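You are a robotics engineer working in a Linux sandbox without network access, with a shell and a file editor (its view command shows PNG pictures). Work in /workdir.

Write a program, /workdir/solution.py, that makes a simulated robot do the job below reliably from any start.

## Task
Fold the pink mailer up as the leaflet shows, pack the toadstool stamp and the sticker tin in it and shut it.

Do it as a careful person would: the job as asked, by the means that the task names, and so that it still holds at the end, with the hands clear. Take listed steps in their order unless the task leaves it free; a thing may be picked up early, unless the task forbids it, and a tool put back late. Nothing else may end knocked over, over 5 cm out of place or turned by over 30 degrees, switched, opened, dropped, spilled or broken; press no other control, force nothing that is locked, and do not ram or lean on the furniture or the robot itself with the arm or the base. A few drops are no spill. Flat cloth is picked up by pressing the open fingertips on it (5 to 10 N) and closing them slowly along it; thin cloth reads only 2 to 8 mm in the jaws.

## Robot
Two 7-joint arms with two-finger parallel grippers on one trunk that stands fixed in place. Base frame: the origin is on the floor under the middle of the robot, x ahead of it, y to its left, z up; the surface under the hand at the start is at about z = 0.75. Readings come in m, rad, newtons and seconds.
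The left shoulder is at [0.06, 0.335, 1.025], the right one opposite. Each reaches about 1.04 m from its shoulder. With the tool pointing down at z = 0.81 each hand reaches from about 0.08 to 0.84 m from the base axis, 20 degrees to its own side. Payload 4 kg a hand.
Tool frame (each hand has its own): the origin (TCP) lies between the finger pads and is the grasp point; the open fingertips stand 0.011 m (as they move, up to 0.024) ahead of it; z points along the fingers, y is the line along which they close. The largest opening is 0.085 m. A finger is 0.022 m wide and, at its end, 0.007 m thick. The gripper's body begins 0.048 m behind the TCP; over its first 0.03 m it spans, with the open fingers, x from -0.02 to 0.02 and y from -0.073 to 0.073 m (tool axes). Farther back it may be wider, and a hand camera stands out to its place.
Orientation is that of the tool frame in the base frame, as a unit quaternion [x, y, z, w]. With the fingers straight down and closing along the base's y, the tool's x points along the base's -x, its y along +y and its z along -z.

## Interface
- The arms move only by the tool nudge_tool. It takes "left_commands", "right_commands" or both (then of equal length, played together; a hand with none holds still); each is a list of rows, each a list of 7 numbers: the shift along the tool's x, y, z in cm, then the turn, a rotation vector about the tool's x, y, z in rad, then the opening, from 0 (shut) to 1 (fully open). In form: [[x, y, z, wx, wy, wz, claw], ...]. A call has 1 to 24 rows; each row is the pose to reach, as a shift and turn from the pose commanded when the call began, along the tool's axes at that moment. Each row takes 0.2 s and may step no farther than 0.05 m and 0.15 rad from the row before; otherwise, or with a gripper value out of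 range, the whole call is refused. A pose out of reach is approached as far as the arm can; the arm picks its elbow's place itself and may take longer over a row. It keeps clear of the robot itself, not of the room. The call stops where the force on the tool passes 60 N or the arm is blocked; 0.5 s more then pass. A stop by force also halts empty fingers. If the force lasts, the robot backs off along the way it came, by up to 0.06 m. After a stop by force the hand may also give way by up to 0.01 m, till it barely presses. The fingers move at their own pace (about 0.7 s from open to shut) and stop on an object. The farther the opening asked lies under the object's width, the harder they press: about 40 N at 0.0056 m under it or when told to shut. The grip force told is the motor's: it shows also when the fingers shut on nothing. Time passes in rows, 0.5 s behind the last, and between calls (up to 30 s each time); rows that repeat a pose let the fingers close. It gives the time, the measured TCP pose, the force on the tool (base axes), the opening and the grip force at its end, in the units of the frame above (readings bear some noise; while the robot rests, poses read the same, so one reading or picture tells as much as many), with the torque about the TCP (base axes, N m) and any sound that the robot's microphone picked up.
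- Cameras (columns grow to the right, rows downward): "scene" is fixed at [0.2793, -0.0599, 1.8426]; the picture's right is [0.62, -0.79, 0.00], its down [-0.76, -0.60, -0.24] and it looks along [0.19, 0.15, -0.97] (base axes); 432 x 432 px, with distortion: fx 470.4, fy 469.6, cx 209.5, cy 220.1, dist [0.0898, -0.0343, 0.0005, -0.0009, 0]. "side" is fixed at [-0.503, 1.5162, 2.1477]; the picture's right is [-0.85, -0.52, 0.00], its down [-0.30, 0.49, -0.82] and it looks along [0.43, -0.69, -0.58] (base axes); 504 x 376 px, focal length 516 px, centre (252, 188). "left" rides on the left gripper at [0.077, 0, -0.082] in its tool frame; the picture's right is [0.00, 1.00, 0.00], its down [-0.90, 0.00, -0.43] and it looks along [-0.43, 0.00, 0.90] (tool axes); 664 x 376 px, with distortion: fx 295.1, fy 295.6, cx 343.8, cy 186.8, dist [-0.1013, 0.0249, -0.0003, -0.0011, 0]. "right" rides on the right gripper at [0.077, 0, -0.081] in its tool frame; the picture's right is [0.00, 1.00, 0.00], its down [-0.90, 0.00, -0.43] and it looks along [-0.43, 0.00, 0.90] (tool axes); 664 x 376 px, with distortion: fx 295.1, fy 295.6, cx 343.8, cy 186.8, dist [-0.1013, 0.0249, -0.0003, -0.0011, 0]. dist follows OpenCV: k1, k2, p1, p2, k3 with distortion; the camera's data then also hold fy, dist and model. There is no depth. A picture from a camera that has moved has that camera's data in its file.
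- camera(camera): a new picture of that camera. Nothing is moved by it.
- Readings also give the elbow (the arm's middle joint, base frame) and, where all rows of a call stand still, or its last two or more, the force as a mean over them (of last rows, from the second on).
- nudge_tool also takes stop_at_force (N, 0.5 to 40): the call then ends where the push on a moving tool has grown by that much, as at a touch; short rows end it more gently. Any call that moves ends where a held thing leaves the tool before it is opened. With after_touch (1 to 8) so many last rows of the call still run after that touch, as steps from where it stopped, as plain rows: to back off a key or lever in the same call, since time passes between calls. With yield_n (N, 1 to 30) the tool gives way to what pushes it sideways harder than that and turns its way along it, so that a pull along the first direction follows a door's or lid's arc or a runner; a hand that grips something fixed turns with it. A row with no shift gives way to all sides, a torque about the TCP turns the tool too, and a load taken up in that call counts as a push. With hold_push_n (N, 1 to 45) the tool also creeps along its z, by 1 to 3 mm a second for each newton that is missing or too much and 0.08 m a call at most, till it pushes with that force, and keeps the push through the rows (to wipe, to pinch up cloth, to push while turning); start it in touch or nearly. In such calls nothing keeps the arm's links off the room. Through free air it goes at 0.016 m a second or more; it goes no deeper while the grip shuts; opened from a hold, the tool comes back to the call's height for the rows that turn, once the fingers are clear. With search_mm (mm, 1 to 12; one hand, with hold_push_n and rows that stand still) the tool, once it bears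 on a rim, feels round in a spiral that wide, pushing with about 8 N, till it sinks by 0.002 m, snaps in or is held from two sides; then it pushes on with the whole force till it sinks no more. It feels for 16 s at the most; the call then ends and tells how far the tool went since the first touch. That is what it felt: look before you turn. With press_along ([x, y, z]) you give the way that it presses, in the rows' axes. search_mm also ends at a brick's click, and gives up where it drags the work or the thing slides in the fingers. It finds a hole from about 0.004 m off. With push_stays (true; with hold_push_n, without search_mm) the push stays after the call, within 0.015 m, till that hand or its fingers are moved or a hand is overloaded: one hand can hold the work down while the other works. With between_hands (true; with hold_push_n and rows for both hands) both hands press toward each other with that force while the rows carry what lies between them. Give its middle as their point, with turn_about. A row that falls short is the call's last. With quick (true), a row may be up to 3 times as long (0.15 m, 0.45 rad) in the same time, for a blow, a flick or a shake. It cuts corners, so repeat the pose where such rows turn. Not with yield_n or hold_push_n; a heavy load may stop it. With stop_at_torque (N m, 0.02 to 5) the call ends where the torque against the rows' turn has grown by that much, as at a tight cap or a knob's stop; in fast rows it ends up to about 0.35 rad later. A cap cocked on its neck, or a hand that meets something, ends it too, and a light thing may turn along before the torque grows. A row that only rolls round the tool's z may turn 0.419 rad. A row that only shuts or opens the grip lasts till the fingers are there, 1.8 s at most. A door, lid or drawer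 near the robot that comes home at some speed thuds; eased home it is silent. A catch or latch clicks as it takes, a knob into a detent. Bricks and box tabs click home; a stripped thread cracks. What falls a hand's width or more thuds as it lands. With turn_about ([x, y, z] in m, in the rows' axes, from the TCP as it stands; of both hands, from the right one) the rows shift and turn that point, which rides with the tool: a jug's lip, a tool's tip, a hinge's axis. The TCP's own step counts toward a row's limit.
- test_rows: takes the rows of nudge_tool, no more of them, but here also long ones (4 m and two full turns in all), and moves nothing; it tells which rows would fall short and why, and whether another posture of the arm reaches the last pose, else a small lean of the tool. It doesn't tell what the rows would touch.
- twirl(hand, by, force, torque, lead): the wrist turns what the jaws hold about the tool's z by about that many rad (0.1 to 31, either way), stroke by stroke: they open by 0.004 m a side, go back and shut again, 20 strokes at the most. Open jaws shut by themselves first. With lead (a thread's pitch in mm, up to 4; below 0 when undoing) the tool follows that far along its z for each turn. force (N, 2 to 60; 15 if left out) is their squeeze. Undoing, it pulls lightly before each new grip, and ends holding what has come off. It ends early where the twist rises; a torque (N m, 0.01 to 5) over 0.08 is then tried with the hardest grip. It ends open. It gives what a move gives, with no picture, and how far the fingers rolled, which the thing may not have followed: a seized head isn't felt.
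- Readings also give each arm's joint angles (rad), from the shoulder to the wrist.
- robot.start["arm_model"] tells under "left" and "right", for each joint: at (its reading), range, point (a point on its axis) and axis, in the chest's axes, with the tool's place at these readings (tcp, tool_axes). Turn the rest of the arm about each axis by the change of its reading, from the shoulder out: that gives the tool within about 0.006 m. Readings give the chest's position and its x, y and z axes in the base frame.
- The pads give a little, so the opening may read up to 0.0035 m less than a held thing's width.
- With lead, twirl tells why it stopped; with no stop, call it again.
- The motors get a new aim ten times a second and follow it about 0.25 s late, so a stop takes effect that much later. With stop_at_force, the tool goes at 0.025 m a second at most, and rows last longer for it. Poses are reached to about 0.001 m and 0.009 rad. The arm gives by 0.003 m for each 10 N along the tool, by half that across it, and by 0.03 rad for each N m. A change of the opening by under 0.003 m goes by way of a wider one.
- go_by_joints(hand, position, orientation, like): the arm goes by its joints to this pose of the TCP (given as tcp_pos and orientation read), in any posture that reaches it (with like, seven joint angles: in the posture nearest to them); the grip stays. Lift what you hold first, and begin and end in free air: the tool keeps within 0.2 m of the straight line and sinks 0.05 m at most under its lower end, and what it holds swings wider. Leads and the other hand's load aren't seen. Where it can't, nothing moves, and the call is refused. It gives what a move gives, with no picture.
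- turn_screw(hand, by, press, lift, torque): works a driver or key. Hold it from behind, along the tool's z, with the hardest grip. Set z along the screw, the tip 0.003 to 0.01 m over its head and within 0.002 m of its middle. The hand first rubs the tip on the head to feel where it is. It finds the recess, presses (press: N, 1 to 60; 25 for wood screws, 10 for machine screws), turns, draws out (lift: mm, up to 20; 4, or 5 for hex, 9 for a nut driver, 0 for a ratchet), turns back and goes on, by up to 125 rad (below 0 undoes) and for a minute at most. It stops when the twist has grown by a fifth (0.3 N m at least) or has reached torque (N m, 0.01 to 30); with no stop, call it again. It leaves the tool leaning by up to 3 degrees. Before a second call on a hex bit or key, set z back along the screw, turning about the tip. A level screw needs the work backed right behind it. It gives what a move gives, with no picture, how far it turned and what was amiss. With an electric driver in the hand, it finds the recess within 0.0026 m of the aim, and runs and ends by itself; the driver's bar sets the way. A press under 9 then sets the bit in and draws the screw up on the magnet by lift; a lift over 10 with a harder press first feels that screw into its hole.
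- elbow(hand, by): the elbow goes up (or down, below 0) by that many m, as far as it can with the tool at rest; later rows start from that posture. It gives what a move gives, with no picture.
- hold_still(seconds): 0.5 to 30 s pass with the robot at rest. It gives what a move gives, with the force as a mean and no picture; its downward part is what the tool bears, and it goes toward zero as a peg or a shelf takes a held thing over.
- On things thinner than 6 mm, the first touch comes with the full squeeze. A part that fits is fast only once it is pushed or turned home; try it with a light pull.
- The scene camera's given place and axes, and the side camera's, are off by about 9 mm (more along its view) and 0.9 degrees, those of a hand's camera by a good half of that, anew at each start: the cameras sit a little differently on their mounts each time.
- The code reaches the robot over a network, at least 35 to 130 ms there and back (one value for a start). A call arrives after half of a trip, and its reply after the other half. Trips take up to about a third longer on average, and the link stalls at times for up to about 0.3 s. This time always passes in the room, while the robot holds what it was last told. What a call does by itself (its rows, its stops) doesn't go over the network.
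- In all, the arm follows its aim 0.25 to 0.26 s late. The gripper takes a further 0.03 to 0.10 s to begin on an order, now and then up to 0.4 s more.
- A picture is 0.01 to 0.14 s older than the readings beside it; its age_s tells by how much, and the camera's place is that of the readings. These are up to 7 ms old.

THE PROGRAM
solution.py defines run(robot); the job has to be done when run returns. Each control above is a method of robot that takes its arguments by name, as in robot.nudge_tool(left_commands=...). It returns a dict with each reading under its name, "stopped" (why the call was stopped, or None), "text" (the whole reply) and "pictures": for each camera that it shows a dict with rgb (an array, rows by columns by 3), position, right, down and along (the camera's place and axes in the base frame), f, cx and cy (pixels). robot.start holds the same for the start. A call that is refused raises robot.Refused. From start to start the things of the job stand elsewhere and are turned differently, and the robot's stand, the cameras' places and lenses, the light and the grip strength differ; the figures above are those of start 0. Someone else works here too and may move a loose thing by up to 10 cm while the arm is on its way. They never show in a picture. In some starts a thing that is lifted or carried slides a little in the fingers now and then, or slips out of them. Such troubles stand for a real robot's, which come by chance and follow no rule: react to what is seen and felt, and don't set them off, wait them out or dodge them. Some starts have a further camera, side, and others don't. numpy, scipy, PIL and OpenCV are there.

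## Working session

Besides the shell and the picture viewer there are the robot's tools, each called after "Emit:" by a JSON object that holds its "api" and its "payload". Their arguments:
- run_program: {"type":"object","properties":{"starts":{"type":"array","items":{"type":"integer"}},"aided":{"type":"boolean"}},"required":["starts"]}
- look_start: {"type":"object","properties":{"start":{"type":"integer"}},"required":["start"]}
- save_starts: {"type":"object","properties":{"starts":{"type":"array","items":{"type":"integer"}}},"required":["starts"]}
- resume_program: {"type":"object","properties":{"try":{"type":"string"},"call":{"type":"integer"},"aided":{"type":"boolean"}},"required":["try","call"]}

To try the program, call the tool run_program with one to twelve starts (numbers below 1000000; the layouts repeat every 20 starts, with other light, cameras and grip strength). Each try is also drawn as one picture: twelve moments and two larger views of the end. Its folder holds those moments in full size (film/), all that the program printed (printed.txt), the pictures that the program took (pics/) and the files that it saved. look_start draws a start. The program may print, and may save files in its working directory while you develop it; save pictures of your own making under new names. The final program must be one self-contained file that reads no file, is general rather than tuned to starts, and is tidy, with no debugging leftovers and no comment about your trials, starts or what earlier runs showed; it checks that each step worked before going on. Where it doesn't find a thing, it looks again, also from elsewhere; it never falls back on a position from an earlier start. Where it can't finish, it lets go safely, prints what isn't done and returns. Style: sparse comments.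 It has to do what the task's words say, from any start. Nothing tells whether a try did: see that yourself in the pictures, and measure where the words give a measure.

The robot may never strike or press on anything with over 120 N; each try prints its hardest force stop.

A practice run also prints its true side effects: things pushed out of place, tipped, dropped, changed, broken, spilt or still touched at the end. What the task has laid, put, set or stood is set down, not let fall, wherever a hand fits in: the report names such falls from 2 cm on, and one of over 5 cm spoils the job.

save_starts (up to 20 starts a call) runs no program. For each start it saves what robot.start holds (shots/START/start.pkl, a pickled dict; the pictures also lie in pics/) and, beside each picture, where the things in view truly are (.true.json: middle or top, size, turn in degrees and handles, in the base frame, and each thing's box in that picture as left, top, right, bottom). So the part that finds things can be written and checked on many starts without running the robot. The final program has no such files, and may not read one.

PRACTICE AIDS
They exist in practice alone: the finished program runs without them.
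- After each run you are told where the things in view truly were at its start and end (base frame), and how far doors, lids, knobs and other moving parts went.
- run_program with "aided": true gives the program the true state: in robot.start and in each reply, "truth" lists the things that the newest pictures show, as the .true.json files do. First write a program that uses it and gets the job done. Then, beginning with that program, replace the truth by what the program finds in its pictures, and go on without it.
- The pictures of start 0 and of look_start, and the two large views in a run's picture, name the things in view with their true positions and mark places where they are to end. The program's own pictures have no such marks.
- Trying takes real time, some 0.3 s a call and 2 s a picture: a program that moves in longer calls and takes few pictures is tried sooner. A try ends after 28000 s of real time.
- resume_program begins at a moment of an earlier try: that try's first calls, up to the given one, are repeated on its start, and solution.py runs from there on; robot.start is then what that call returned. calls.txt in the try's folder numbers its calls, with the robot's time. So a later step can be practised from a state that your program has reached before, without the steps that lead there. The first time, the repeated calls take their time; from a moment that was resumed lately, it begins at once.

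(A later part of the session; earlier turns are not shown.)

```bash
cd /workdir && ls && wc -l *.py
```

```text
__pycache__
coll.py
core.py
dbg.py
dev.py
earopt.py
earsearch.py
exp.py
fold.py
geo.py
ik.py
lib0.py
mk.sh
mock.py
model.py
mtest.py
mtest2.py
pics
runs
shots
shut.py
solution.py
start0
t1.py
t2.py
tab.py
tools.py
top.py
v
   53 coll.py
  223 core.py
   28 dbg.py
   35 dev.py
   24 earopt.py
   31 earsearch.py
   69 exp.py
  248 fold.py
   45 geo.py
   44 ik.py
   61 lib0.py
   62 mock.py
   55 model.py
    9 mtest.py
   10 mtest2.py
  119 shut.py
  627 solution.py
   13 t1.py
    8 t2.py
   15 tab.py
   16 tools.py
   21 top.py
 1816 total
```

```bash
cd /workdir && cat core.py model.py dbg.py
```

```text
import re

import numpy as np
import cv2
from scipy.spatial.transform import Rotation

RIGHT, LEFT = 1, -1
NAME = {RIGHT: 'right', LEFT: 'left'}
FULL_OPENING = 85.4


class Failed(Exception):
    pass


def vec(*a):
    return np.array(a, float)


def rot(axis, degrees):
    axis = np.asarray(axis, float)
    return Rotation.from_rotvec(axis / np.linalg.norm(axis) * np.radians(degrees)).as_matrix()


def cs(degrees):
    return np.cos(np.radians(degrees)), np.sin(np.radians(degrees))


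U, V, W = np.eye(3)


def tip_length(opening):
    """How far the fingertips stand ahead of the TCP (mm)."""
    return np.sqrt(57.5 ** 2 - (37 - (FULL_OPENING - opening) / 2) ** 2) - 33


def attitude(out=0.0, back=0.0, azimuth=90.0):
    """Axes of a right hand leaning to +u and +v, its camera turned from +v toward -u."""
    lean = Rotation.from_rotvec(np.radians([-back, out, 0])).as_matrix()
    return lean @ rot(W, azimuth) @ np.array([V, U, -W]).T


def attitude_angles(R):
    axis = np.cross(W, -R[:, 2])
    size = np.linalg.norm(axis)
    lean = axis * np.arctan2(size, -R[2, 2]) / max(size, 1e-12)
    x = Rotation.from_rotvec(-lean).apply(R[:, 0].copy())
    azimuth = (np.degrees(np.arctan2(-x[0], x[1])) + 120) % 360 - 120
    return vec(np.degrees(lean[1]), -np.degrees(lean[0]), azimuth)


class Pose:
    """Middle of the fingertips, tool axes and opening of a hand (mm; a left hand is mirrored)."""

    def __init__(self, at, R, opening=0.0, point=(0, 0, 0)):
        self.R = R if np.ndim(R) == 2 else attitude(*R)
        self.tip = np.asarray(at, float) - self.R @ np.asarray(point, float)
        self.opening = opening

    def moved(self, u=0.0, v=0.0, w=0.0, along=0.0, opening=None):
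        return Pose(self.tip + vec(u, v, w) + along * self.R[:, 2], self.R,
                    self.opening if opening is None else opening)

    def lowest(self):
        return self.tip[2] - 11 * abs(self.R[2, 0]) - (self.opening / 2 + 7) * abs(self.R[2, 1])

    def at_height(self, w):
        return self.moved(w=w - self.lowest())


class Frame:
    """A place on the table: u to the right, v ahead (the mailer's lid side), w up, in mm."""

    def __init__(self, x, y, z, turn=0.0):
        self.origin = vec(x, y, z)
        self.turn = turn
        self.R = rot(W, turn - 90)

    def to_world(self, p):
        return self.origin + np.asarray(p, float) @ self.R.T / 1000

    def to_local(self, p):
        return (np.asarray(p, float) - self.origin) @ self.R * 1000


class Linkage:
    """Predicts where an arm will put its elbow."""

    def __init__(self, model, chest):
        self.zero = vec(*model['at'])
        self.points = np.array(model['point']) + chest
        self.axes = np.array(model['axis']) / np.linalg.norm(model['axis'], axis=1)[:, None]
        self.tool = vec(*model['tcp']) + chest, np.array(model['tool_axes']).T

    def forward(self, joints):
        R, t, points, axes = np.eye(3), np.zeros(3), [], []
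        for p, a, r in zip(self.points, self.axes,
                           Rotation.from_rotvec(self.axes * (joints - self.zero)[:, None]).as_matrix()):
            points.append(R @ p + t)
            axes.append(R @ a)
            R, t = R @ r, t + R @ (p - r @ p)
        return R @ self.tool[0] + t, R @ self.tool[1], np.array(points), np.array(axes)

    def elbows(self, joints, rows):
        for p, R, _ in rows:
            for _ in range(3):
                t, now, points, axes = self.forward(joints)
                J = np.vstack([np.cross(axes, t - points).T, axes.T])
                error = np.r_[p - t, Rotation.from_matrix(R @ now.T).as_rotvec()]
                joints = joints + J.T @ np.linalg.solve(J @ J.T + 1e-5 * np.eye(6), error)
            yield points[3]


class Arms:
    ELBOW_ROOM = 0.52
    POSTURE = [-0.42, 0.42, -0.55, 1.6, 0.05, 1.2, 1.95]

    def __init__(self, robot, frame):
        self.robot = robot
        self.frame = frame
        self.reading = robot.start
        chest = vec(*robot.start['chest position'])
        self.linkage = {s: Linkage(robot.start['arm_model'][NAME[s]], chest) for s in NAME}
        self.aim = {s: self.tcp(s) for s in NAME}
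        self.opening = {s: min(self.width(s), FULL_OPENING) for s in NAME}

    def tcp(self, s):
        return (vec(*self.reading[NAME[s] + '_tcp_pos']),
                Rotation.from_quat(self.reading[NAME[s] + '_orientation']).as_matrix())

    def width(self, s):
        return self.reading[NAME[s] + '_grip_width'] * 1000

    def force(self, s):
        f = self.reading.get(NAME[s] + '_mean force', self.reading[NAME[s] + '_force'])
        return vec(*f) @ self.frame.R * vec(s, 1, 1)

    def to_pose(self, s, p, R, opening):
        tip = self.frame.to_local(p + R[:, 2] * tip_length(opening) / 1000) * vec(s, 1, 1)
        return Pose(tip, np.diag([s, 1, 1]) @ self.frame.R.T @ R @ np.diag([1, s, 1]), opening)

    def from_pose(self, s, pose):
        R = self.frame.R @ np.diag([s, 1, 1]) @ pose.R @ np.diag([1, s, 1])
        tip = self.frame.to_world(pose.tip * vec(s, 1, 1))
        return tip - R[:, 2] * tip_length(pose.opening) / 1000, R, pose.opening

    def aimed(self, s):
        return self.to_pose(s, *self.aim[s], self.opening[s])

    def measured(self, s):
        return self.to_pose(s, *self.tcp(s), min(self.width(s), FULL_OPENING))

    def track(self, s, poses, step=30.0, turn=7.0):
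        """Rows of at most `step` mm and `turn` degrees through the poses."""
        rows, a = [], self.aimed(s)
        for b in poses:
            ea, eb = attitude_angles(a.R), attitude_angles(b.R)
            n = max(1, int(np.ceil(max(np.linalg.norm(b.tip - a.tip) / step,
                                       np.linalg.norm(eb - ea) / turn) - 1e-6)))
            for t in np.arange(1, n + 1) / n:
                between = Pose(a.tip + t * (b.tip - a.tip), ea + t * (eb - ea),
                               a.opening + t * (b.opening - a.opening))
                rows.append(self.from_pose(s, between))
            a = b
        return rows

    def commands(self, s, rows):
        p0, R0 = self.aim[s]
        return [[*map(float, (p - p0) @ R0 * 100), *map(float, Rotation.from_matrix(R0.T @ R).as_rotvec()),
                 float(np.clip(opening / FULL_OPENING, 0, 1))] for p, R, opening in rows]

    def rows_with_room(self, s, rows):
        """How many rows can run before the elbow swings out toward the furniture."""
        elbows = self.linkage[s].elbows(vec(*self.reading[NAME[s] + '_joint angles']), rows)
        limit = max(self.ELBOW_ROOM, -s * self.reading[NAME[s] + '_elbow'][1] + 0.005)
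        return next((i for i, elbow in enumerate(elbows) if -s * elbow[1] > limit), len(rows))

    def raise_elbow(self, s):
        self.reading = self.robot.elbow(hand=NAME[s], by=0.015)
        note(self)

    def straighten(self, s):
        """Brings the arm back to its usual posture where it has drifted from it."""
        if np.abs(vec(*self.reading[NAME[s] + '_joint angles']) - self.POSTURE).max() > 0.3:
            p, R = self.aim[s]
            self.reading = self.robot.go_by_joints(hand=NAME[s], position=p.tolist(), like=self.POSTURE,
                                                   orientation=Rotation.from_matrix(R).as_quat().tolist())
            note(self)

    def play(self, tracks, rest=0):
        n = max(map(len, tracks.values())) + rest
        tracks = {s: t + t[-1:] * (n - len(t)) for s, t in tracks.items()}
        while n:
            m = min(n, 24)
            for s, t in tracks.items():
                if self.rows_with_room(s, t[:m]) < min(m, 3) and self.reading[NAME[s] + '_joint angles'][5] > 0.35:
                    self.raise_elbow(s)
                m = max(min(m, 3), self.rows_with_room(s, t[:m]))
            self.reading = self.robot.nudge_tool(**{NAME[s] + '_commands': self.commands(s, t[:m])
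                                                    for s, t in tracks.items()})
            note(self)
            stopped = self.reading['stopped']
            if stopped:
                for s in NAME:
                    tracks.setdefault(s, [(*self.aim[s], self.opening[s])] * n)
                    self.aim[s] = self.tcp(s)
                if 'left the tool' not in stopped:
                    raise Failed(stopped)
                m = max(0, int(re.search(r'row (\d+)', stopped).group(1)) - 2)
            elif any('out of reach' in key for key in self.reading):
                self.aim = {s: self.tcp(s) for s in NAME}
                raise Failed('a pose was out of reach')
            else:
                for s, t in tracks.items():
                    self.aim[s], self.opening[s] = t[m - 1][:2], t[m - 1][2]
            n -= m
            tracks = {s: t[m:] for s, t in tracks.items()}

    def move(self, s, *poses, step=30.0, turn=7.0, rest=0):
        self.play({s: self.track(s, poses, step, turn)}, rest)

    def move_both(self, paths, step=30.0, turn=7.0, rest=0):
        self.play({s: self.track(s, poses, step, turn) for s, poses in paths.items()}, rest)


# The mailer's blank in mm: the base's middle is the origin, the lid lies toward +v.
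CARD = 3.0
HALF_WIDTH, HALF_DEPTH, WALL = 88.3, 53.5, 59.0
EAR_HINGE, WING_HINGE, LID_HINGE, TUCK_HINGE, TUCK_END = 85.3, 77.5, 112.5, 216.0, 268.8
TOP_HINGE, INNER_HINGE, INNER_END = 147.3, 153.8, 213.0
FRONT, BACK = -1, 1


def blank_panels():
    """name: (parent, outward direction, distance of the crease, outline)"""
    def both(half, flip):
        return half + [tuple(np.multiply(p, flip)) for p in half[::-1]]

    notch = [(10.5 * cs(a)[0], 10.5 * cs(a)[1] - LID_HINGE) for a in (0, 36, 72)]
    corner = [(50.3 + 22 * cs(a)[0], TUCK_END - 22 + 22 * cs(a)[1]) for a in (0, 30, 60, 90)]
    ear = [(EAR_HINGE, 57), (131, 57), (134.5, 61), (134.5, 95), (110, 108.8), (EAR_HINGE, 110.7)]
    wing = [(WING_HINGE, 115), (85, 116), (93, 119.5), (101, 125.5), (109, 133.5), (117, 143.5),
            (127, 159), (127, 191.5), (WING_HINGE, 209)]
    outer = [(HALF_WIDTH, HALF_DEPTH), (93, 55), (TOP_HINGE, 55)]
    inner = [(INNER_HINGE, 50.5), (211.3, 48), (211.3, 38), (213.8, 37), (213.8, 19.5), (211.3, 18.5)]
    panels = {
        'base': (None, W, 0, both([(HALF_WIDTH, -HALF_DEPTH), (HALF_WIDTH, HALF_DEPTH)], (-1, 1))),
        ('wall', FRONT): ('base', -V, HALF_DEPTH, both([(85.4, -HALF_DEPTH), (85.4, -LID_HINGE)] + notch, (-1, 1))),
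        ('wall', BACK): ('base', V, HALF_DEPTH, both([(85.4, HALF_DEPTH), (85.4, LID_HINGE)], (-1, 1))),
        'lid': (('wall', BACK), V, LID_HINGE, both([(WING_HINGE, LID_HINGE), (WING_HINGE, TUCK_HINGE)], (-1, 1))),
        'tuck': ('lid', V, TUCK_HINGE, both([(72.3, TUCK_HINGE)] + corner, (-1, 1))),
    }
    for s in (RIGHT, LEFT):
        for e in (FRONT, BACK):
            panels['ear', s, e] = ('wall', e), s * U, EAR_HINGE, np.multiply(ear, (s, e))
        panels['wing', s] = 'lid', s * U, WING_HINGE, np.multiply(wing, (s, 1))
        panels['outer', s] = 'base', s * U, HALF_WIDTH, np.multiply(both(outer, (1, -1)), (s, 1))
        panels['top', s] = (('outer', s), s * U, TOP_HINGE,
                            np.multiply(both([(TOP_HINGE, 55), (INNER_HINGE, 50.5)], (1, -1)), (s, 1)))
        panels['inner', s] = ('top', s), s * U, INNER_HINGE, np.multiply(both(inner, (1, -1)), (s, 1))
    return {name: (*p[:3], np.c_[p[3], np.full(len(p[3]), CARD / 2)]) for name, p in panels.items()}


PANELS = blank_panels()


def placements(angles):
    """Rotation and shift of each panel for the given crease angles."""
    placed = {'base': (np.eye(3), np.zeros(3))}
    for name, (parent, outward, distance, _) in PANELS.items():
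        if parent:
            R, t = placed[parent]
            if angles.get(name):
                turn = rot(np.cross(outward, W), angles[name])
                crease = outward * distance + W * CARD / 2
                R, t = R @ turn, t + R @ (crease - turn @ crease)
            placed[name] = R, t
    return placed

np.set_printoptions(precision=2, suppress=True, linewidth=160)
KNOWN = ('stopped', 'text', 'time', 'tcp_pos', 'orientation', '_force', 'torque', 'grip_width', 'joint angles', 'elbow', 'chest', 'truth', 'pictures', 'joints allow', 'mean force')
def note(a):
    for k, v in a.reading.items():
        if not any(x in k for x in KNOWN) and v != 'row 1': print('  !!', k[:30], str(v)[:150])
    if a.reading['stopped']: print('  STOP', a.reading['stopped'][:120])
def truth(r):
    return {t['name'].replace('pink mailer ', ''): t for t in r.get('truth', [])}
def angles(r):
    T = truth(r); m = T.get('pink mailer')
    return (f"{m['centre'][0]*1000:.0f},{m['centre'][1]*1000:.0f} {m['yaw']+90:.0f} t{m['tilt']} " if m else '') + ' '.join(f"{''.join(w[0] for w in k.split())}={t['now']:.0f}" for k, t in sorted(T.items()) if 'now' in t and abs(t['now']) > 0.9)
def true_frame(r):
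    T = truth(r); m = T['pink mailer']; yaw = m['yaw'] + 90
    d = [vec(*T['right ' + k]['centre']) - T['left ' + k]['centre'] for k in ('inner wall', 'outer wall', 'wall top', 'back ear', 'front ear', 'lid wing')
         if 'right ' + k in T and 'left ' + k in T and abs(T['right ' + k]['now'] - T['left ' + k]['now']) < 3]
    if d:
        d = np.sum(d, 0); y = np.degrees(np.arctan2(d[1], d[0])) + 90
        if abs((y - yaw + 180) % 360 - 180) < 1: yaw = yaw + (y - yaw + 180) % 360 - 180
    return Frame(*m['centre'][:2], 0.75, yaw)
def where(a):
    r = a.robot.camera(camera='scene'); f = true_frame(r)
    print('where', f.origin[:2].round(3).tolist(), round(f.turn, 1), angles(r)); return f
def rep(a, s, tag, joints=False):
    if tag == 'hold': return
    joints = False
    p = a.measured(s)
    print(tag, NAME[s][0], p.tip.round(1), 'F', a.force(s).round(1), angles(a.reading), *( [np.round(a.reading[NAME[s] + '_joint angles'], 1), a.reading[NAME[s] + '_elbow']] if joints else []))
```

```bash
cd /workdir && cat fold.py shut.py exp.py
```

```text
def stand_by(arms):
    frame, arms.frame = arms.frame, Frame(0.46, 0, arms.frame.origin[2])
    arms.move_both({s: [arms.aimed(s).moved(w=max(0, 150 - arms.aimed(s).tip[2]) / 2),
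                        Pose((260, 0, 230), (8, 5, 100))] for s in NAME})
    for s in NAME:
        arms.straighten(s)
    arms.frame = frame


def frames_between(a, b, reach=130.0, step=15.0):
    n = int((np.linalg.norm(b.origin - a.origin) * 1000 + reach * np.radians(abs(b.turn - a.turn))) / step) + 1
    return [Frame(*(a.origin + t * (b.origin - a.origin)), a.turn + t * (b.turn - a.turn))
            for t in np.arange(1, n + 1) / n]


def slide_flat(arms, goal):
    """Slides the flat blank with a fingertip in each notch between ear and wing."""
    def notch(s, u=114.0, v=120.5, w=-0.5):
        return Pose((u, v, w), (0, 0, 110 - s * arms.frame.turn))

    arms.move_both({s: [notch(s, 140, 129, 140), notch(s, 140, 129, 20)] for s in NAME})
    arms.move_both({s: [notch(s, 140, 129), notch(s)] for s in NAME}, step=6, rest=2); rep(arms, 1, 'notch', True); rep(arms, -1, 'notch', True)
    tracks = {s: [] for s in NAME}
    for arms.frame in frames_between(arms.frame, goal):
        for s in NAME:
            tracks[s].append(arms.from_pose(s, notch(s)))
    arms.play(tracks, rest=2); rep(arms, 1, 'slid')
    arms.move_both({s: [notch(s, 123, 123), notch(s, 123, 123, 60)] for s in NAME})
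    stand_by(arms)


def hold(arms, s, u, v, lean, force=28.0):
    """Presses the card straight down on the table."""
    pose = Pose((u, v, 0), lean).at_height(CARD)
    arms.move(s, pose.moved(along=-110), pose.moved(along=-15))
    pose = pose.moved(*pose.R[:2, 2] * -force / 4, -1.5 - force / 3)
    arms.move(s, pose, step=5, rest=3)
    for _ in range(3):
        error = arms.force(s) - force * W
        rep(arms, s, 'hold', _ == 0)
        if np.linalg.norm(error[:2]) < 0.1 * force and abs(error[2]) < 0.2 * force:
            break
        pose = pose.moved(*np.clip(error * vec(0.5, 0.5, 0.33), -5, 5))
        arms.move(s, pose, rest=3)


def let_go(arms, s, distance=100.0):
    pose = arms.measured(s).at_height(CARD + 5)
    pose = Pose(pose.tip, arms.aimed(s).R, arms.opening[s])
    arms.move(s, pose, pose.moved(along=-distance))


class Flap:
    """Hand poses at a flap that turns up about a crease of the base."""
    GAP = 51.0

    def __init__(self, outward, crease, length, azimuth, lean, push):
        self.n, self.e = outward, np.cross(W, outward)
        self.crease, self.length, self.lean, self.push = crease, length, lean, push
        self.upright = attitude(0, 0, azimuth)

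    def point(self, angle, radius, outside=0.0):
        c, s = cs(angle)
        return self.n * (self.crease + radius * c + outside * s) + W * (CARD / 2 + radius * s - outside * c)

    def pose(self, at, lean, margin=0.0, gap=GAP, yaw=0.0, roll=0.0, finger=0):
        """The fingers' side touches `at`, `margin` above their tips."""
        R = rot(self.e, lean) @ rot(W, yaw) @ rot(self.n, roll) @ self.upright
        aside = finger * (gap / 2 + 7) * self.e
        return Pose(at + aside, R, gap, self.upright.T @ (aside - 11 * self.n + margin * W))

    def at_edge(self, radius, yaw, roll):
        return self.pose(self.point(0, radius), 0, yaw=yaw, roll=roll, finger=np.sign(yaw)).at_height(-0.8)


def lift_flap(arms, s, flap, until=45.0):
    """One fingertip raises the flat flap's edge by friction, then the other gets under it."""
    start = flap.at_edge(flap.length + 7, 4, 0)
    arms.move(s, start.moved(w=100), start.moved(w=15))
    arms.move(s, start, step=4, rest=2); rep(arms, s, 'down', True)
    radius = flap.length - flap.push * 0.6
    for _ in range(4):
        arms.move(s, flap.at_edge(radius, 4, 0), step=3, rest=3); rep(arms, s, f'in {flap.length - radius:.1f}')
        missing = flap.push - arms.force(s) @ flap.n
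        if abs(missing) < 0.2 * flap.push:
            break
        radius -= missing * 0.6
    give = (flap.push - missing) * 0.6
    arms.move(s, *[flap.at_edge(radius - roll / 15, 4, roll) for roll in np.linspace(1, 7.5, 7)],
              *[flap.at_edge(radius - 0.5, yaw, 7.5) for yaw in (2, 0, -2, -4)], rest=2); rep(arms, s, 'yaw')
    path = []
    for height in np.r_[9.5:23:1.5]:
        k = min(1, (height - 8) / 6)
        lean = min(flap.lean, 2.6 * (height - 8))
        path.append(flap.pose(flap.point(np.degrees(np.arcsin(height / flap.length)), radius + give * lean / 70),
                              lean, 8, yaw=4 * (k - 1), roll=7.5 * (1 - k), finger=-1))
    arms.move(s, *path, rest=2); rep(arms, s, 'ramp', True)
    angles = np.linspace(np.degrees(np.arcsin(25 / flap.length)), until, int(flap.length / 20) + 4)
    arms.move(s, *[flap.pose(flap.point(a, flap.length - 2), flap.lean, 8 + a / 5) for a in angles], rest=2); rep(arms, s, 'up', True)


def sweep(flap, way, gap=Flap.GAP):
    """Poses along (angle, radius, lean) marks; the fingers push the edge first, later the face."""
    way = np.array(way, float)
    poses = []
    for angle in np.linspace(way[0, 0], way[-1, 0], int(abs(way[-1, 0] - way[0, 0]) / 6) + 2):
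        radius, lean = (np.interp(angle, way[:, 0], way[:, i]) for i in (1, 2))
        if angle + lean < 90:
            poses.append(flap.pose(flap.point(angle, flap.length, CARD / 2), lean, flap.length - radius, gap))
        else:
            poses.append(flap.pose(flap.point(angle, radius, CARD / 2), lean, 0, gap))
    return poses


BACK_FLAP = Flap(V, HALF_DEPTH, TUCK_END - HALF_DEPTH, 180, 35, 4.0)
FRONT_FLAP = Flap(-V, HALF_DEPTH, WALL, 180, 32, 8.0)


def start_wall(arms, s, e):
    flap = BACK_FLAP if e == BACK else FRONT_FLAP
    L = flap.length
    hold(arms, -s, 10, -20 * e if e == BACK else -5, (15, -20, 40) if e == BACK else (30, 0, 90), 25 if e == BACK else 32)
    lift_flap(arms, s, flap)
    path = sweep(flap, [(22, L - 18, flap.lean), (50, L - 20, flap.lean), (95, L - 20, 25)])
    arms.move(s, *path[5:], rest=2); rep(arms, s, '95')
    arms.move(s, *path[::-1], path[0].moved(*flap.n * 10), path[0].moved(*flap.n * 10, along=-40)); rep(arms, s, 'off')
    let_go(arms, -s)


def overfold_wall(arms, s, e, rest):
    flap = BACK_FLAP if e == BACK else FRONT_FLAP
    L = flap.length
    hold(arms, -s, *((134, -25, (40, 0, 60), 20) if e == BACK else (112, 25, (40, 0, 95), 34)))
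    if e == BACK:
        way = [(rest - 12, L - 22, 30), (100, L - 25, 25), (120, 150, 20), (132, 90, 15), (135, 47, 15)]
    else:
        way = [(rest - 15, L - 18, 30), (80, L - 14, 25), (135, 47, 0)]
    path = [p.moved(u=22 * e) for p in sweep(flap, way, 0)]
    arms.move(s, path[0].moved(*flap.n * 8, along=-40), path[0].moved(*flap.n * 8))
    arms.move(s, *path, step=18, rest=2); rep(arms, s, '135', True)
    low = flap.pose(flap.point(146, 50, CARD / 2), 0, gap=0).moved(u=10 if e == BACK else -20)
    for depth in (12, 21, 27):
        arms.move(s, low.moved(w=-depth), step=3, rest=2); rep(arms, s, depth)
        if arms.force(s)[2] > 30:
            break
    back = [p for p in path[::-1] if (p.tip @ flap.n < flap.point(60, L) @ flap.n + 11)]
    arms.move(s, *back, back[-1].moved(along=-60)); rep(arms, s, 'off')
    let_go(arms, -s)
    stand_by(arms)


def slide_standing(arms, s, goal, angle):
    """Slides the mailer by its upright lid."""
    at = BACK_FLAP.point(angle, BACK_FLAP.length - 25)
    grip = Pose(at + vec(25, 0, -3), rot(U, angle - 90) @ attitude(25, 0, 90), FULL_OPENING)
    arms.move(s, grip.moved(u=120, along=-70), grip.moved(along=-60), grip)
    grip = grip.moved(opening=0)
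    arms.move(s, grip, rest=4); rep(arms, s, f'grip {arms.width(s):.1f}', True)
    track = []
    for arms.frame in frames_between(arms.frame, goal, 100):
        track.append(arms.from_pose(s, grip))
    arms.play({s: track}, rest=2); rep(arms, s, 'slid', True)
    arms.move(s, grip.moved(opening=60), rest=3)
    arms.move(s, grip.moved(along=-50, opening=60), grip.moved(u=150, along=-60))
    stand_by(arms)


# ear's angle, hand's lean outward and backward, camera's azimuth, radius
EAR_WAYS = {BACK: np.array([(0, 45, 5, 138, 40), (35, 40, -12, 132, 39), (70, 38, -13, 146, 39), (105, 28, -12, 160, 38),
                            (145, 18, -17, 165, 36), (172, 14, -20, 165, 36)]),
            FRONT: np.array([(0, 5, -18, 180, 39), (45, 16, -13, 195, 39), (90, 24, 0, 180, 39), (135, 12, 9, 160, 38),
                             (172, 4, 8, 175, 36)])}


def at_ear(e, angle, back_off=0.0):
    way = EAR_WAYS[e]
    *lean, radius = (np.interp(angle, way[:, 0], column) for column in way.T[1:])
    R = attitude(*lean)
    c, s = cs(angle)
    along, push = vec(c, -e * s, 0), vec(-s, -e * c, 0)
    reach = 11 * abs(R[:, 0] @ push) + 7 * abs(R[:, 1] @ push) + CARD / 2 + back_off
    return Pose(vec(EAR_HINGE, e * (HALF_DEPTH + 2.5), 0) + radius * along - reach * push, R).at_height(6)


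def fold_ear(arms, s, e):
    start = at_ear(e, 0, 28)
    arms.move(s, start.moved(along=-90, w=40), start.moved(along=-25))
    arms.move(s, start, step=8); rep(arms, s, 'start')
    for a, b in ((0, 40), (50, 100), (110, 170)):
        arms.move(s, *[at_ear(e, x) for x in np.arange(a, b + 1, 10)], rest=2); rep(arms, s, b)
    arms.move(s, *[at_ear(e, x) for x in np.arange(160, 69, -15)], at_ear(e, 70).moved(along=-100)); rep(arms, s, 'off')


SIDE_FLAP = Flap(U, HALF_WIDTH, INNER_END - HALF_WIDTH, 90, 35, 4.0)


def start_side(arms, s):
    flap, L = SIDE_FLAP, SIDE_FLAP.length
    lift_flap(arms, s, flap)
    path = sweep(flap, [(25, L - 18, flap.lean), (50, L - 20, flap.lean), (92, L - 20, 25)])
    arms.move(s, *path[5:], rest=2); rep(arms, s, '92', True)
    arms.move(s, *path[::-1], path[0].moved(u=10), path[0].moved(u=10, along=-40)); rep(arms, s, 'off')


def hold_ear(arms, s):
    """Pinches a back ear and presses it down, which holds the back wall upright."""
    grip = Pose((86, 26, 32), (0, -3, 180), 28)
    arms.move(s, grip.moved(w=110), grip); rep(arms, s, 'at ear', True)
    grip = grip.moved(opening=0)
    arms.move(s, grip, rest=4); rep(arms, s, f'ear {arms.width(s):.1f}')
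    crease, turn = vec(0, HALF_DEPTH, CARD / 2), rot(U, 12)
    grip = Pose(crease + turn @ (grip.tip - crease), turn @ grip.R)
    arms.move(s, grip, turn=3, rest=2); rep(arms, s, 'turned')
    for _ in range(2):
        grip = grip.moved(*np.clip((arms.force(s) - 12 * W) * vec(0.5, 0.5, 0.4), -5, 5))
        arms.move(s, grip, rest=3); rep(arms, s, 'pressed')


def right_front_wall(arms, s):
    poke = Pose((40, -60, 42), (0, 0, 150))
    arms.move(s, poke.moved(v=-30, w=70), poke.moved(v=-30))
    arms.move(s, poke, step=8, rest=2); rep(arms, s, 'poke')
    arms.move(s, poke.moved(v=-30), poke.moved(v=-30, w=100))


def roll_side(arms, s, rest):
    gap = 66.0
    def finger(u, w, lean, edge=-7.0):
        """The inner fingertip's back edge (-7) or pad edge (0) at (u, w)."""
        R = attitude(lean, -3, 180)
        return Pose(vec(u, -3, w) + rot(V, lean) @ U * (gap / 2 - edge), R, gap)
    flap, L = SIDE_FLAP, SIDE_FLAP.length
    path = [finger(*(flap.point(a, L, CARD / 2) - rot(V, 10) @ W * 16)[::2], 10) for a in np.arange(rest - 14, 80, 7)]
    arms.move(s, path[0].moved(u=10, w=70), path[0].moved(u=10))
    path += [finger(*flap.point(a, 108, CARD / 2)[::2], 10) for a in (84, 92)]
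    arms.move(s, *path, rest=2); rep(arms, s, '92', True)
    def rolled(a, r=48):
        c, n = cs(a)
        return finger(85 - r * n + 2 * c, 62 + r * c + 2 * n, 10, np.interp(a, (70, 110), (-7, 0)))
    for part in ((12, 24, 36, 48), (60, 72), (84, 96), (108, 120), (132, 144)):
        arms.move(s, *map(rolled, part), rest=2); rep(arms, s, f'{part[-1]} g{arms.width(s):.0f}')
    for g, u in ((34, 80), (22, 83), (16, 84), (10, 85), (0, 85)):
        arms.move(s, Pose((u, -3, 22), (0, -3, 180), g), step=3, rest=3); rep(arms, s, f'shut {arms.width(s):.1f}')
    arms.move(s, Pose((85, -3, 16), (0, -3, 180), 0), step=3, rest=3); rep(arms, s, f'down {arms.width(s):.1f}')
    arms.move(s, Pose((78, -3, 22), (0, -3, 180), 40), step=3, rest=3); rep(arms, s, 'open')
    arms.move(s, Pose((78, -3, 120), (0, -3, 180), 40)); rep(arms, s, 'up')


def hold_wall(arms, s, v=-20.0, lean=-10.0):
    """Pinches a finished side wall."""
    grip = Pose((85, v, 32), (0, lean, 180), 36)
    arms.move(s, grip.moved(along=-110), grip)
    arms.move(s, grip.moved(opening=0), rest=4)
    arms.move(s, grip.moved(w=-2.5, opening=0), rest=2); rep(arms, s, f'wall {arms.width(s):.1f}')


def unpinch(arms, s, opening=36.0):
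    pose = arms.aimed(s).moved(opening=opening)
    arms.move(s, pose, rest=3)
    arms.move(s, pose.moved(along=-110))


def pick(arms, s, at, direction, width):
    azimuth = (s * direction + 180 - 20) % 180 + 20
    grip = Pose((s * at[0], at[1], 5), rot(W, azimuth - 180) @ attitude(0, -6, 180), width + 28)
    arms.move(s, grip.moved(w=120), grip.moved(w=30))
    arms.move(s, grip, step=10)
    arms.move(s, grip.moved(opening=width - 8), rest=4); rep(arms, s, f'picked {arms.width(s):.1f}')
    arms.move(s, grip.moved(w=110, opening=width - 8))


def pack(arms, s, u, width):
    down = Pose((u, -2, 5 + CARD), (0, -6, 180), width - 8)
    arms.move(s, down.moved(u=60, v=-30, w=100), down.moved(w=90), down.moved(w=15))
    arms.move(s, down.moved(w=-1), step=4, rest=2); rep(arms, s, 'set')
    arms.move(s, down.moved(opening=width + 6), rest=3); rep(arms, s, 'open')
    arms.move(s, down.moved(w=30, opening=width + 6))


def push_aside(arms, s):
    beside = Pose((-22, -2, 8), (0, -6, 180))
    arms.move(s, arms.aimed(s).moved(opening=0), beside.moved(w=30), beside)
    arms.move(s, beside.moved(u=40), step=8, rest=1); rep(arms, s, 'pushed')
    arms.move(s, beside.moved(u=32), beside.moved(u=32, w=100))


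WING_WAY = np.array([(0, 35, 10, 140, 38), (45, 35, -4, 140, 38), (90, 30, -8, 160, 38), (135, 20, -16, 165, 38), (172, 14, -20, 165, 38)])


def at_wing(angle, back_off=0.0):
    *lean, radius = (np.interp(angle, WING_WAY[:, 0], column) for column in WING_WAY.T[1:])
    R = attitude(*lean)
    c, s = cs(angle)
    along, push = vec(c, -s, 0), vec(-s, -c, 0)
    reach = 11 * abs(R[:, 0] @ push) + 7 * abs(R[:, 1] @ push) + CARD / 2 + back_off
    return Pose(vec(WING_HINGE, HALF_DEPTH + 5, 0) + radius * along - reach * push, R).at_height(96)


def fold_wing(arms, s):
    start = at_wing(0, 22)
    arms.move(s, start.moved(along=-90, u=30), start); rep(arms, s, 'start')
    for a, b in ((0, 30), (40, 100), (110, 180)):
        arms.move(s, *[at_wing(x) for x in np.arange(a, b + 1, 10)], rest=2); rep(arms, s, b)
    arms.move(s, *[at_wing(x) for x in np.arange(160, 69, -15)], at_wing(70).moved(along=-80)); rep(arms, s, 'off')


LID_CREASE = vec(0, HALF_DEPTH, WALL + CARD / 2)
LID = TUCK_HINGE - LID_HINGE


def at_tuck(angle, wall=88.0, opening=0.0):
    crease = BACK_FLAP.point(wall, TUCK_HINGE - HALF_DEPTH)
    turn = rot(U, wall - 90 + angle)
    return Pose(crease + turn @ vec(12, 0, 22), turn @ attitude(40, 0, 90), opening)


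def crease_tuck(arms, s):
    grip = at_tuck(0, opening=50)
    arms.move(s, grip.moved(along=-90), grip)
    arms.move(s, at_tuck(0), rest=4); rep(arms, s, f'tuck {arms.width(s):.1f}')
    for a, b in ((6, 30), (36, 60), (66, 90)):
        arms.move(s, *[at_tuck(x) for x in np.arange(a, b + 1, 6)], rest=2); rep(arms, s, b)
    arms.move(s, *[at_tuck(x) for x in np.arange(84, 47, -6)], at_tuck(48, opening=30), rest=3)
    arms.move(s, at_tuck(48, opening=30).moved(along=-80)); rep(arms, s, 'off')


def press_wall(arms, s, force=20.0):
    pose = Pose((93, -15, 61.3), (14, 0, -90))
    arms.move(s, pose.moved(along=-110), pose.moved(along=-12))
    pose = pose.moved(u=1, w=-force / 3)
    arms.move(s, pose, step=4, rest=3); rep(arms, s, 'press')
    pose = pose.moved(*np.clip((arms.force(s) - force * W) * vec(0.5, 0.5, 0.33), -5, 5))
    arms.move(s, pose, rest=3); rep(arms, s, 'press')


def astride(lid, tuck, lean, radius):
    """One fingertip on the tuck's face, the other on the lid's; the hand leans back by `lean`."""
    up, out = rot(U, lid) @ W, rot(U, lid) @ V
    crease = LID_CREASE + LID * up
    on_tuck = crease + rot(U, lid + tuck) @ vec(0, CARD / 2, radius)
    across = rot(U, -lean) @ V
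    gap = ((crease + out * CARD / 2) - on_tuck) @ out / (across @ out)
    return Pose(on_tuck + across * gap / 2 + 10 * U, (0, lean, -90), gap)


def shut_lid(arms, s):
    def along(*marks):
        return [astride(*(a + t * (b - a))) for a, b in zip(np.array(marks), np.array(marks[1:])) for t in (0, 0.25, 0.5, 0.75, 1)]
    start = astride(-2, 30, 20, 42).moved(opening=44)
    arms.move(s, start.moved(along=-80), start); rep(arms, s, 'start')
    marks = [(-2, 30, 20, 42), (0, 70, 20, 42), (2, 106, 16, 40), (25, 108, -2, 38), (48, 110, -16, 34), (60, 110, -25, 32), (72, 108, -30, 27)]
    for a, b in zip(marks, marks[1:]):
        arms.move(s, *along(a, b), rest=2); rep(arms, s, f'{b[:2]} g{arms.width(s):.0f}')
    last = arms.aimed(s)
    finger = last.tip + last.R[:, 1] * np.sign(last.R[1, 1]) * last.opening / 2
    def pressing(lid, lean):
        at = LID_CREASE + rot(U, lid) @ vec(10, CARD / 2, np.linalg.norm((finger - LID_CREASE)[1:]))
        return Pose(at - rot(U, -lean) @ V * 40, (0, lean, -90), 80)
    arms.move(s, pressing(73, -28), step=5, rest=2); rep(arms, s, 'let')
    arms.move(s, pressing(80, -20), pressing(88, -12), step=5, rest=2); rep(arms, s, '88')
    arms.move(s, pressing(88, -12).moved(w=50)); rep(arms, s, 'up')
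    top = Pose((10, -36, 62), (0, 0, -90))
    arms.move(s, top.moved(w=50), top.moved(w=25), rest=2)
    arms.move(s, top.moved(w=-4), step=4, rest=3); rep(arms, s, 'home')
    arms.move(s, top.moved(w=80)); rep(arms, s, 'up')

def ang(arms, name, default):
    T = truth(arms.robot.camera(camera='scene'))
    return T[name]['now'] if name in T else default

def run(robot):
    arms = Arms(robot, Frame(0.426, -0.031, 0.75, -2.2))
    stand_by(arms)
    slide_flat(arms, Frame(0.41, 0.05, 0.75, -54))
    arms.frame = where(arms)
    start_wall(arms, RIGHT, BACK)
    arms.frame = where(arms)
    overfold_wall(arms, RIGHT, BACK, 45)
    arms.frame = where(arms)
    slide_standing(arms, RIGHT, Frame(0.52, 0, 0.75, 0), ang(arms, 'back wall', 85))
    arms.frame = where(arms)
    start_wall(arms, RIGHT, FRONT)
    arms.frame = where(arms)
    overfold_wall(arms, RIGHT, FRONT, 45)
    arms.frame = where(arms)
    for s in (RIGHT, LEFT):
        hold(arms, -s, 150, -10, (20, 0, 90), 25)
        fold_ear(arms, s, BACK)
        fold_ear(arms, s, FRONT)
        let_go(arms, -s)
        stand_by(arms)
        arms.frame = where(arms)
    for s in (RIGHT, LEFT):
        hold(arms, -s, 15, 0, (22, -2, 90), 22)
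        start_side(arms, s)
        let_go(arms, -s, 150)
        stand_by(arms)
        arms.frame = where(arms)
    hold_ear(arms, LEFT)
    right_front_wall(arms, RIGHT)
    roll_side(arms, RIGHT, 45)
    unpinch(arms, LEFT, 24)
    stand_by(arms)
    arms.frame = where(arms)
    hold_wall(arms, RIGHT, 0, -4)
    roll_side(arms, LEFT, 45)
    unpinch(arms, RIGHT)
    stand_by(arms)
    for s, name, width, u in ((LEFT, 'toadstool stamp', 40, 15), (RIGHT, 'sticker tin', 52, 13)):
        arms.frame = where(arms)
        T = truth(robot.camera(camera='scene')); print(T[name])
        pick(arms, s, arms.frame.to_local(T[name]['centre']), T[name]['yaw'] - arms.frame.turn if s == LEFT else 120, width)
        pack(arms, s, u, width)
        if s == LEFT: push_aside(arms, s)
        else: arms.move(s, arms.aimed(s).moved(w=80))
        stand_by(arms)
    T = truth(robot.camera(camera='scene')); print([arms.frame.to_local(T[n]['centre']) for n in ('toadstool stamp', 'sticker tin') if n in T])
    for s in (RIGHT, LEFT):
        arms.frame = where(arms)
        hold_wall(arms, -s)
        fold_wing(arms, s)
        unpinch(arms, -s)
        stand_by(arms)
    arms.frame = where(arms)
    hold_wall(arms, LEFT)
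    crease_tuck(arms, RIGHT)
    unpinch(arms, LEFT)
    stand_by(arms)
    arms.frame = where(arms)
    press_wall(arms, LEFT)
    shut_lid(arms, RIGHT)
    arms.move(LEFT, arms.aimed(LEFT).moved(w=80))
    stand_by(arms)
    where(arms); robot.hold_still(seconds=5); where(arms)
```

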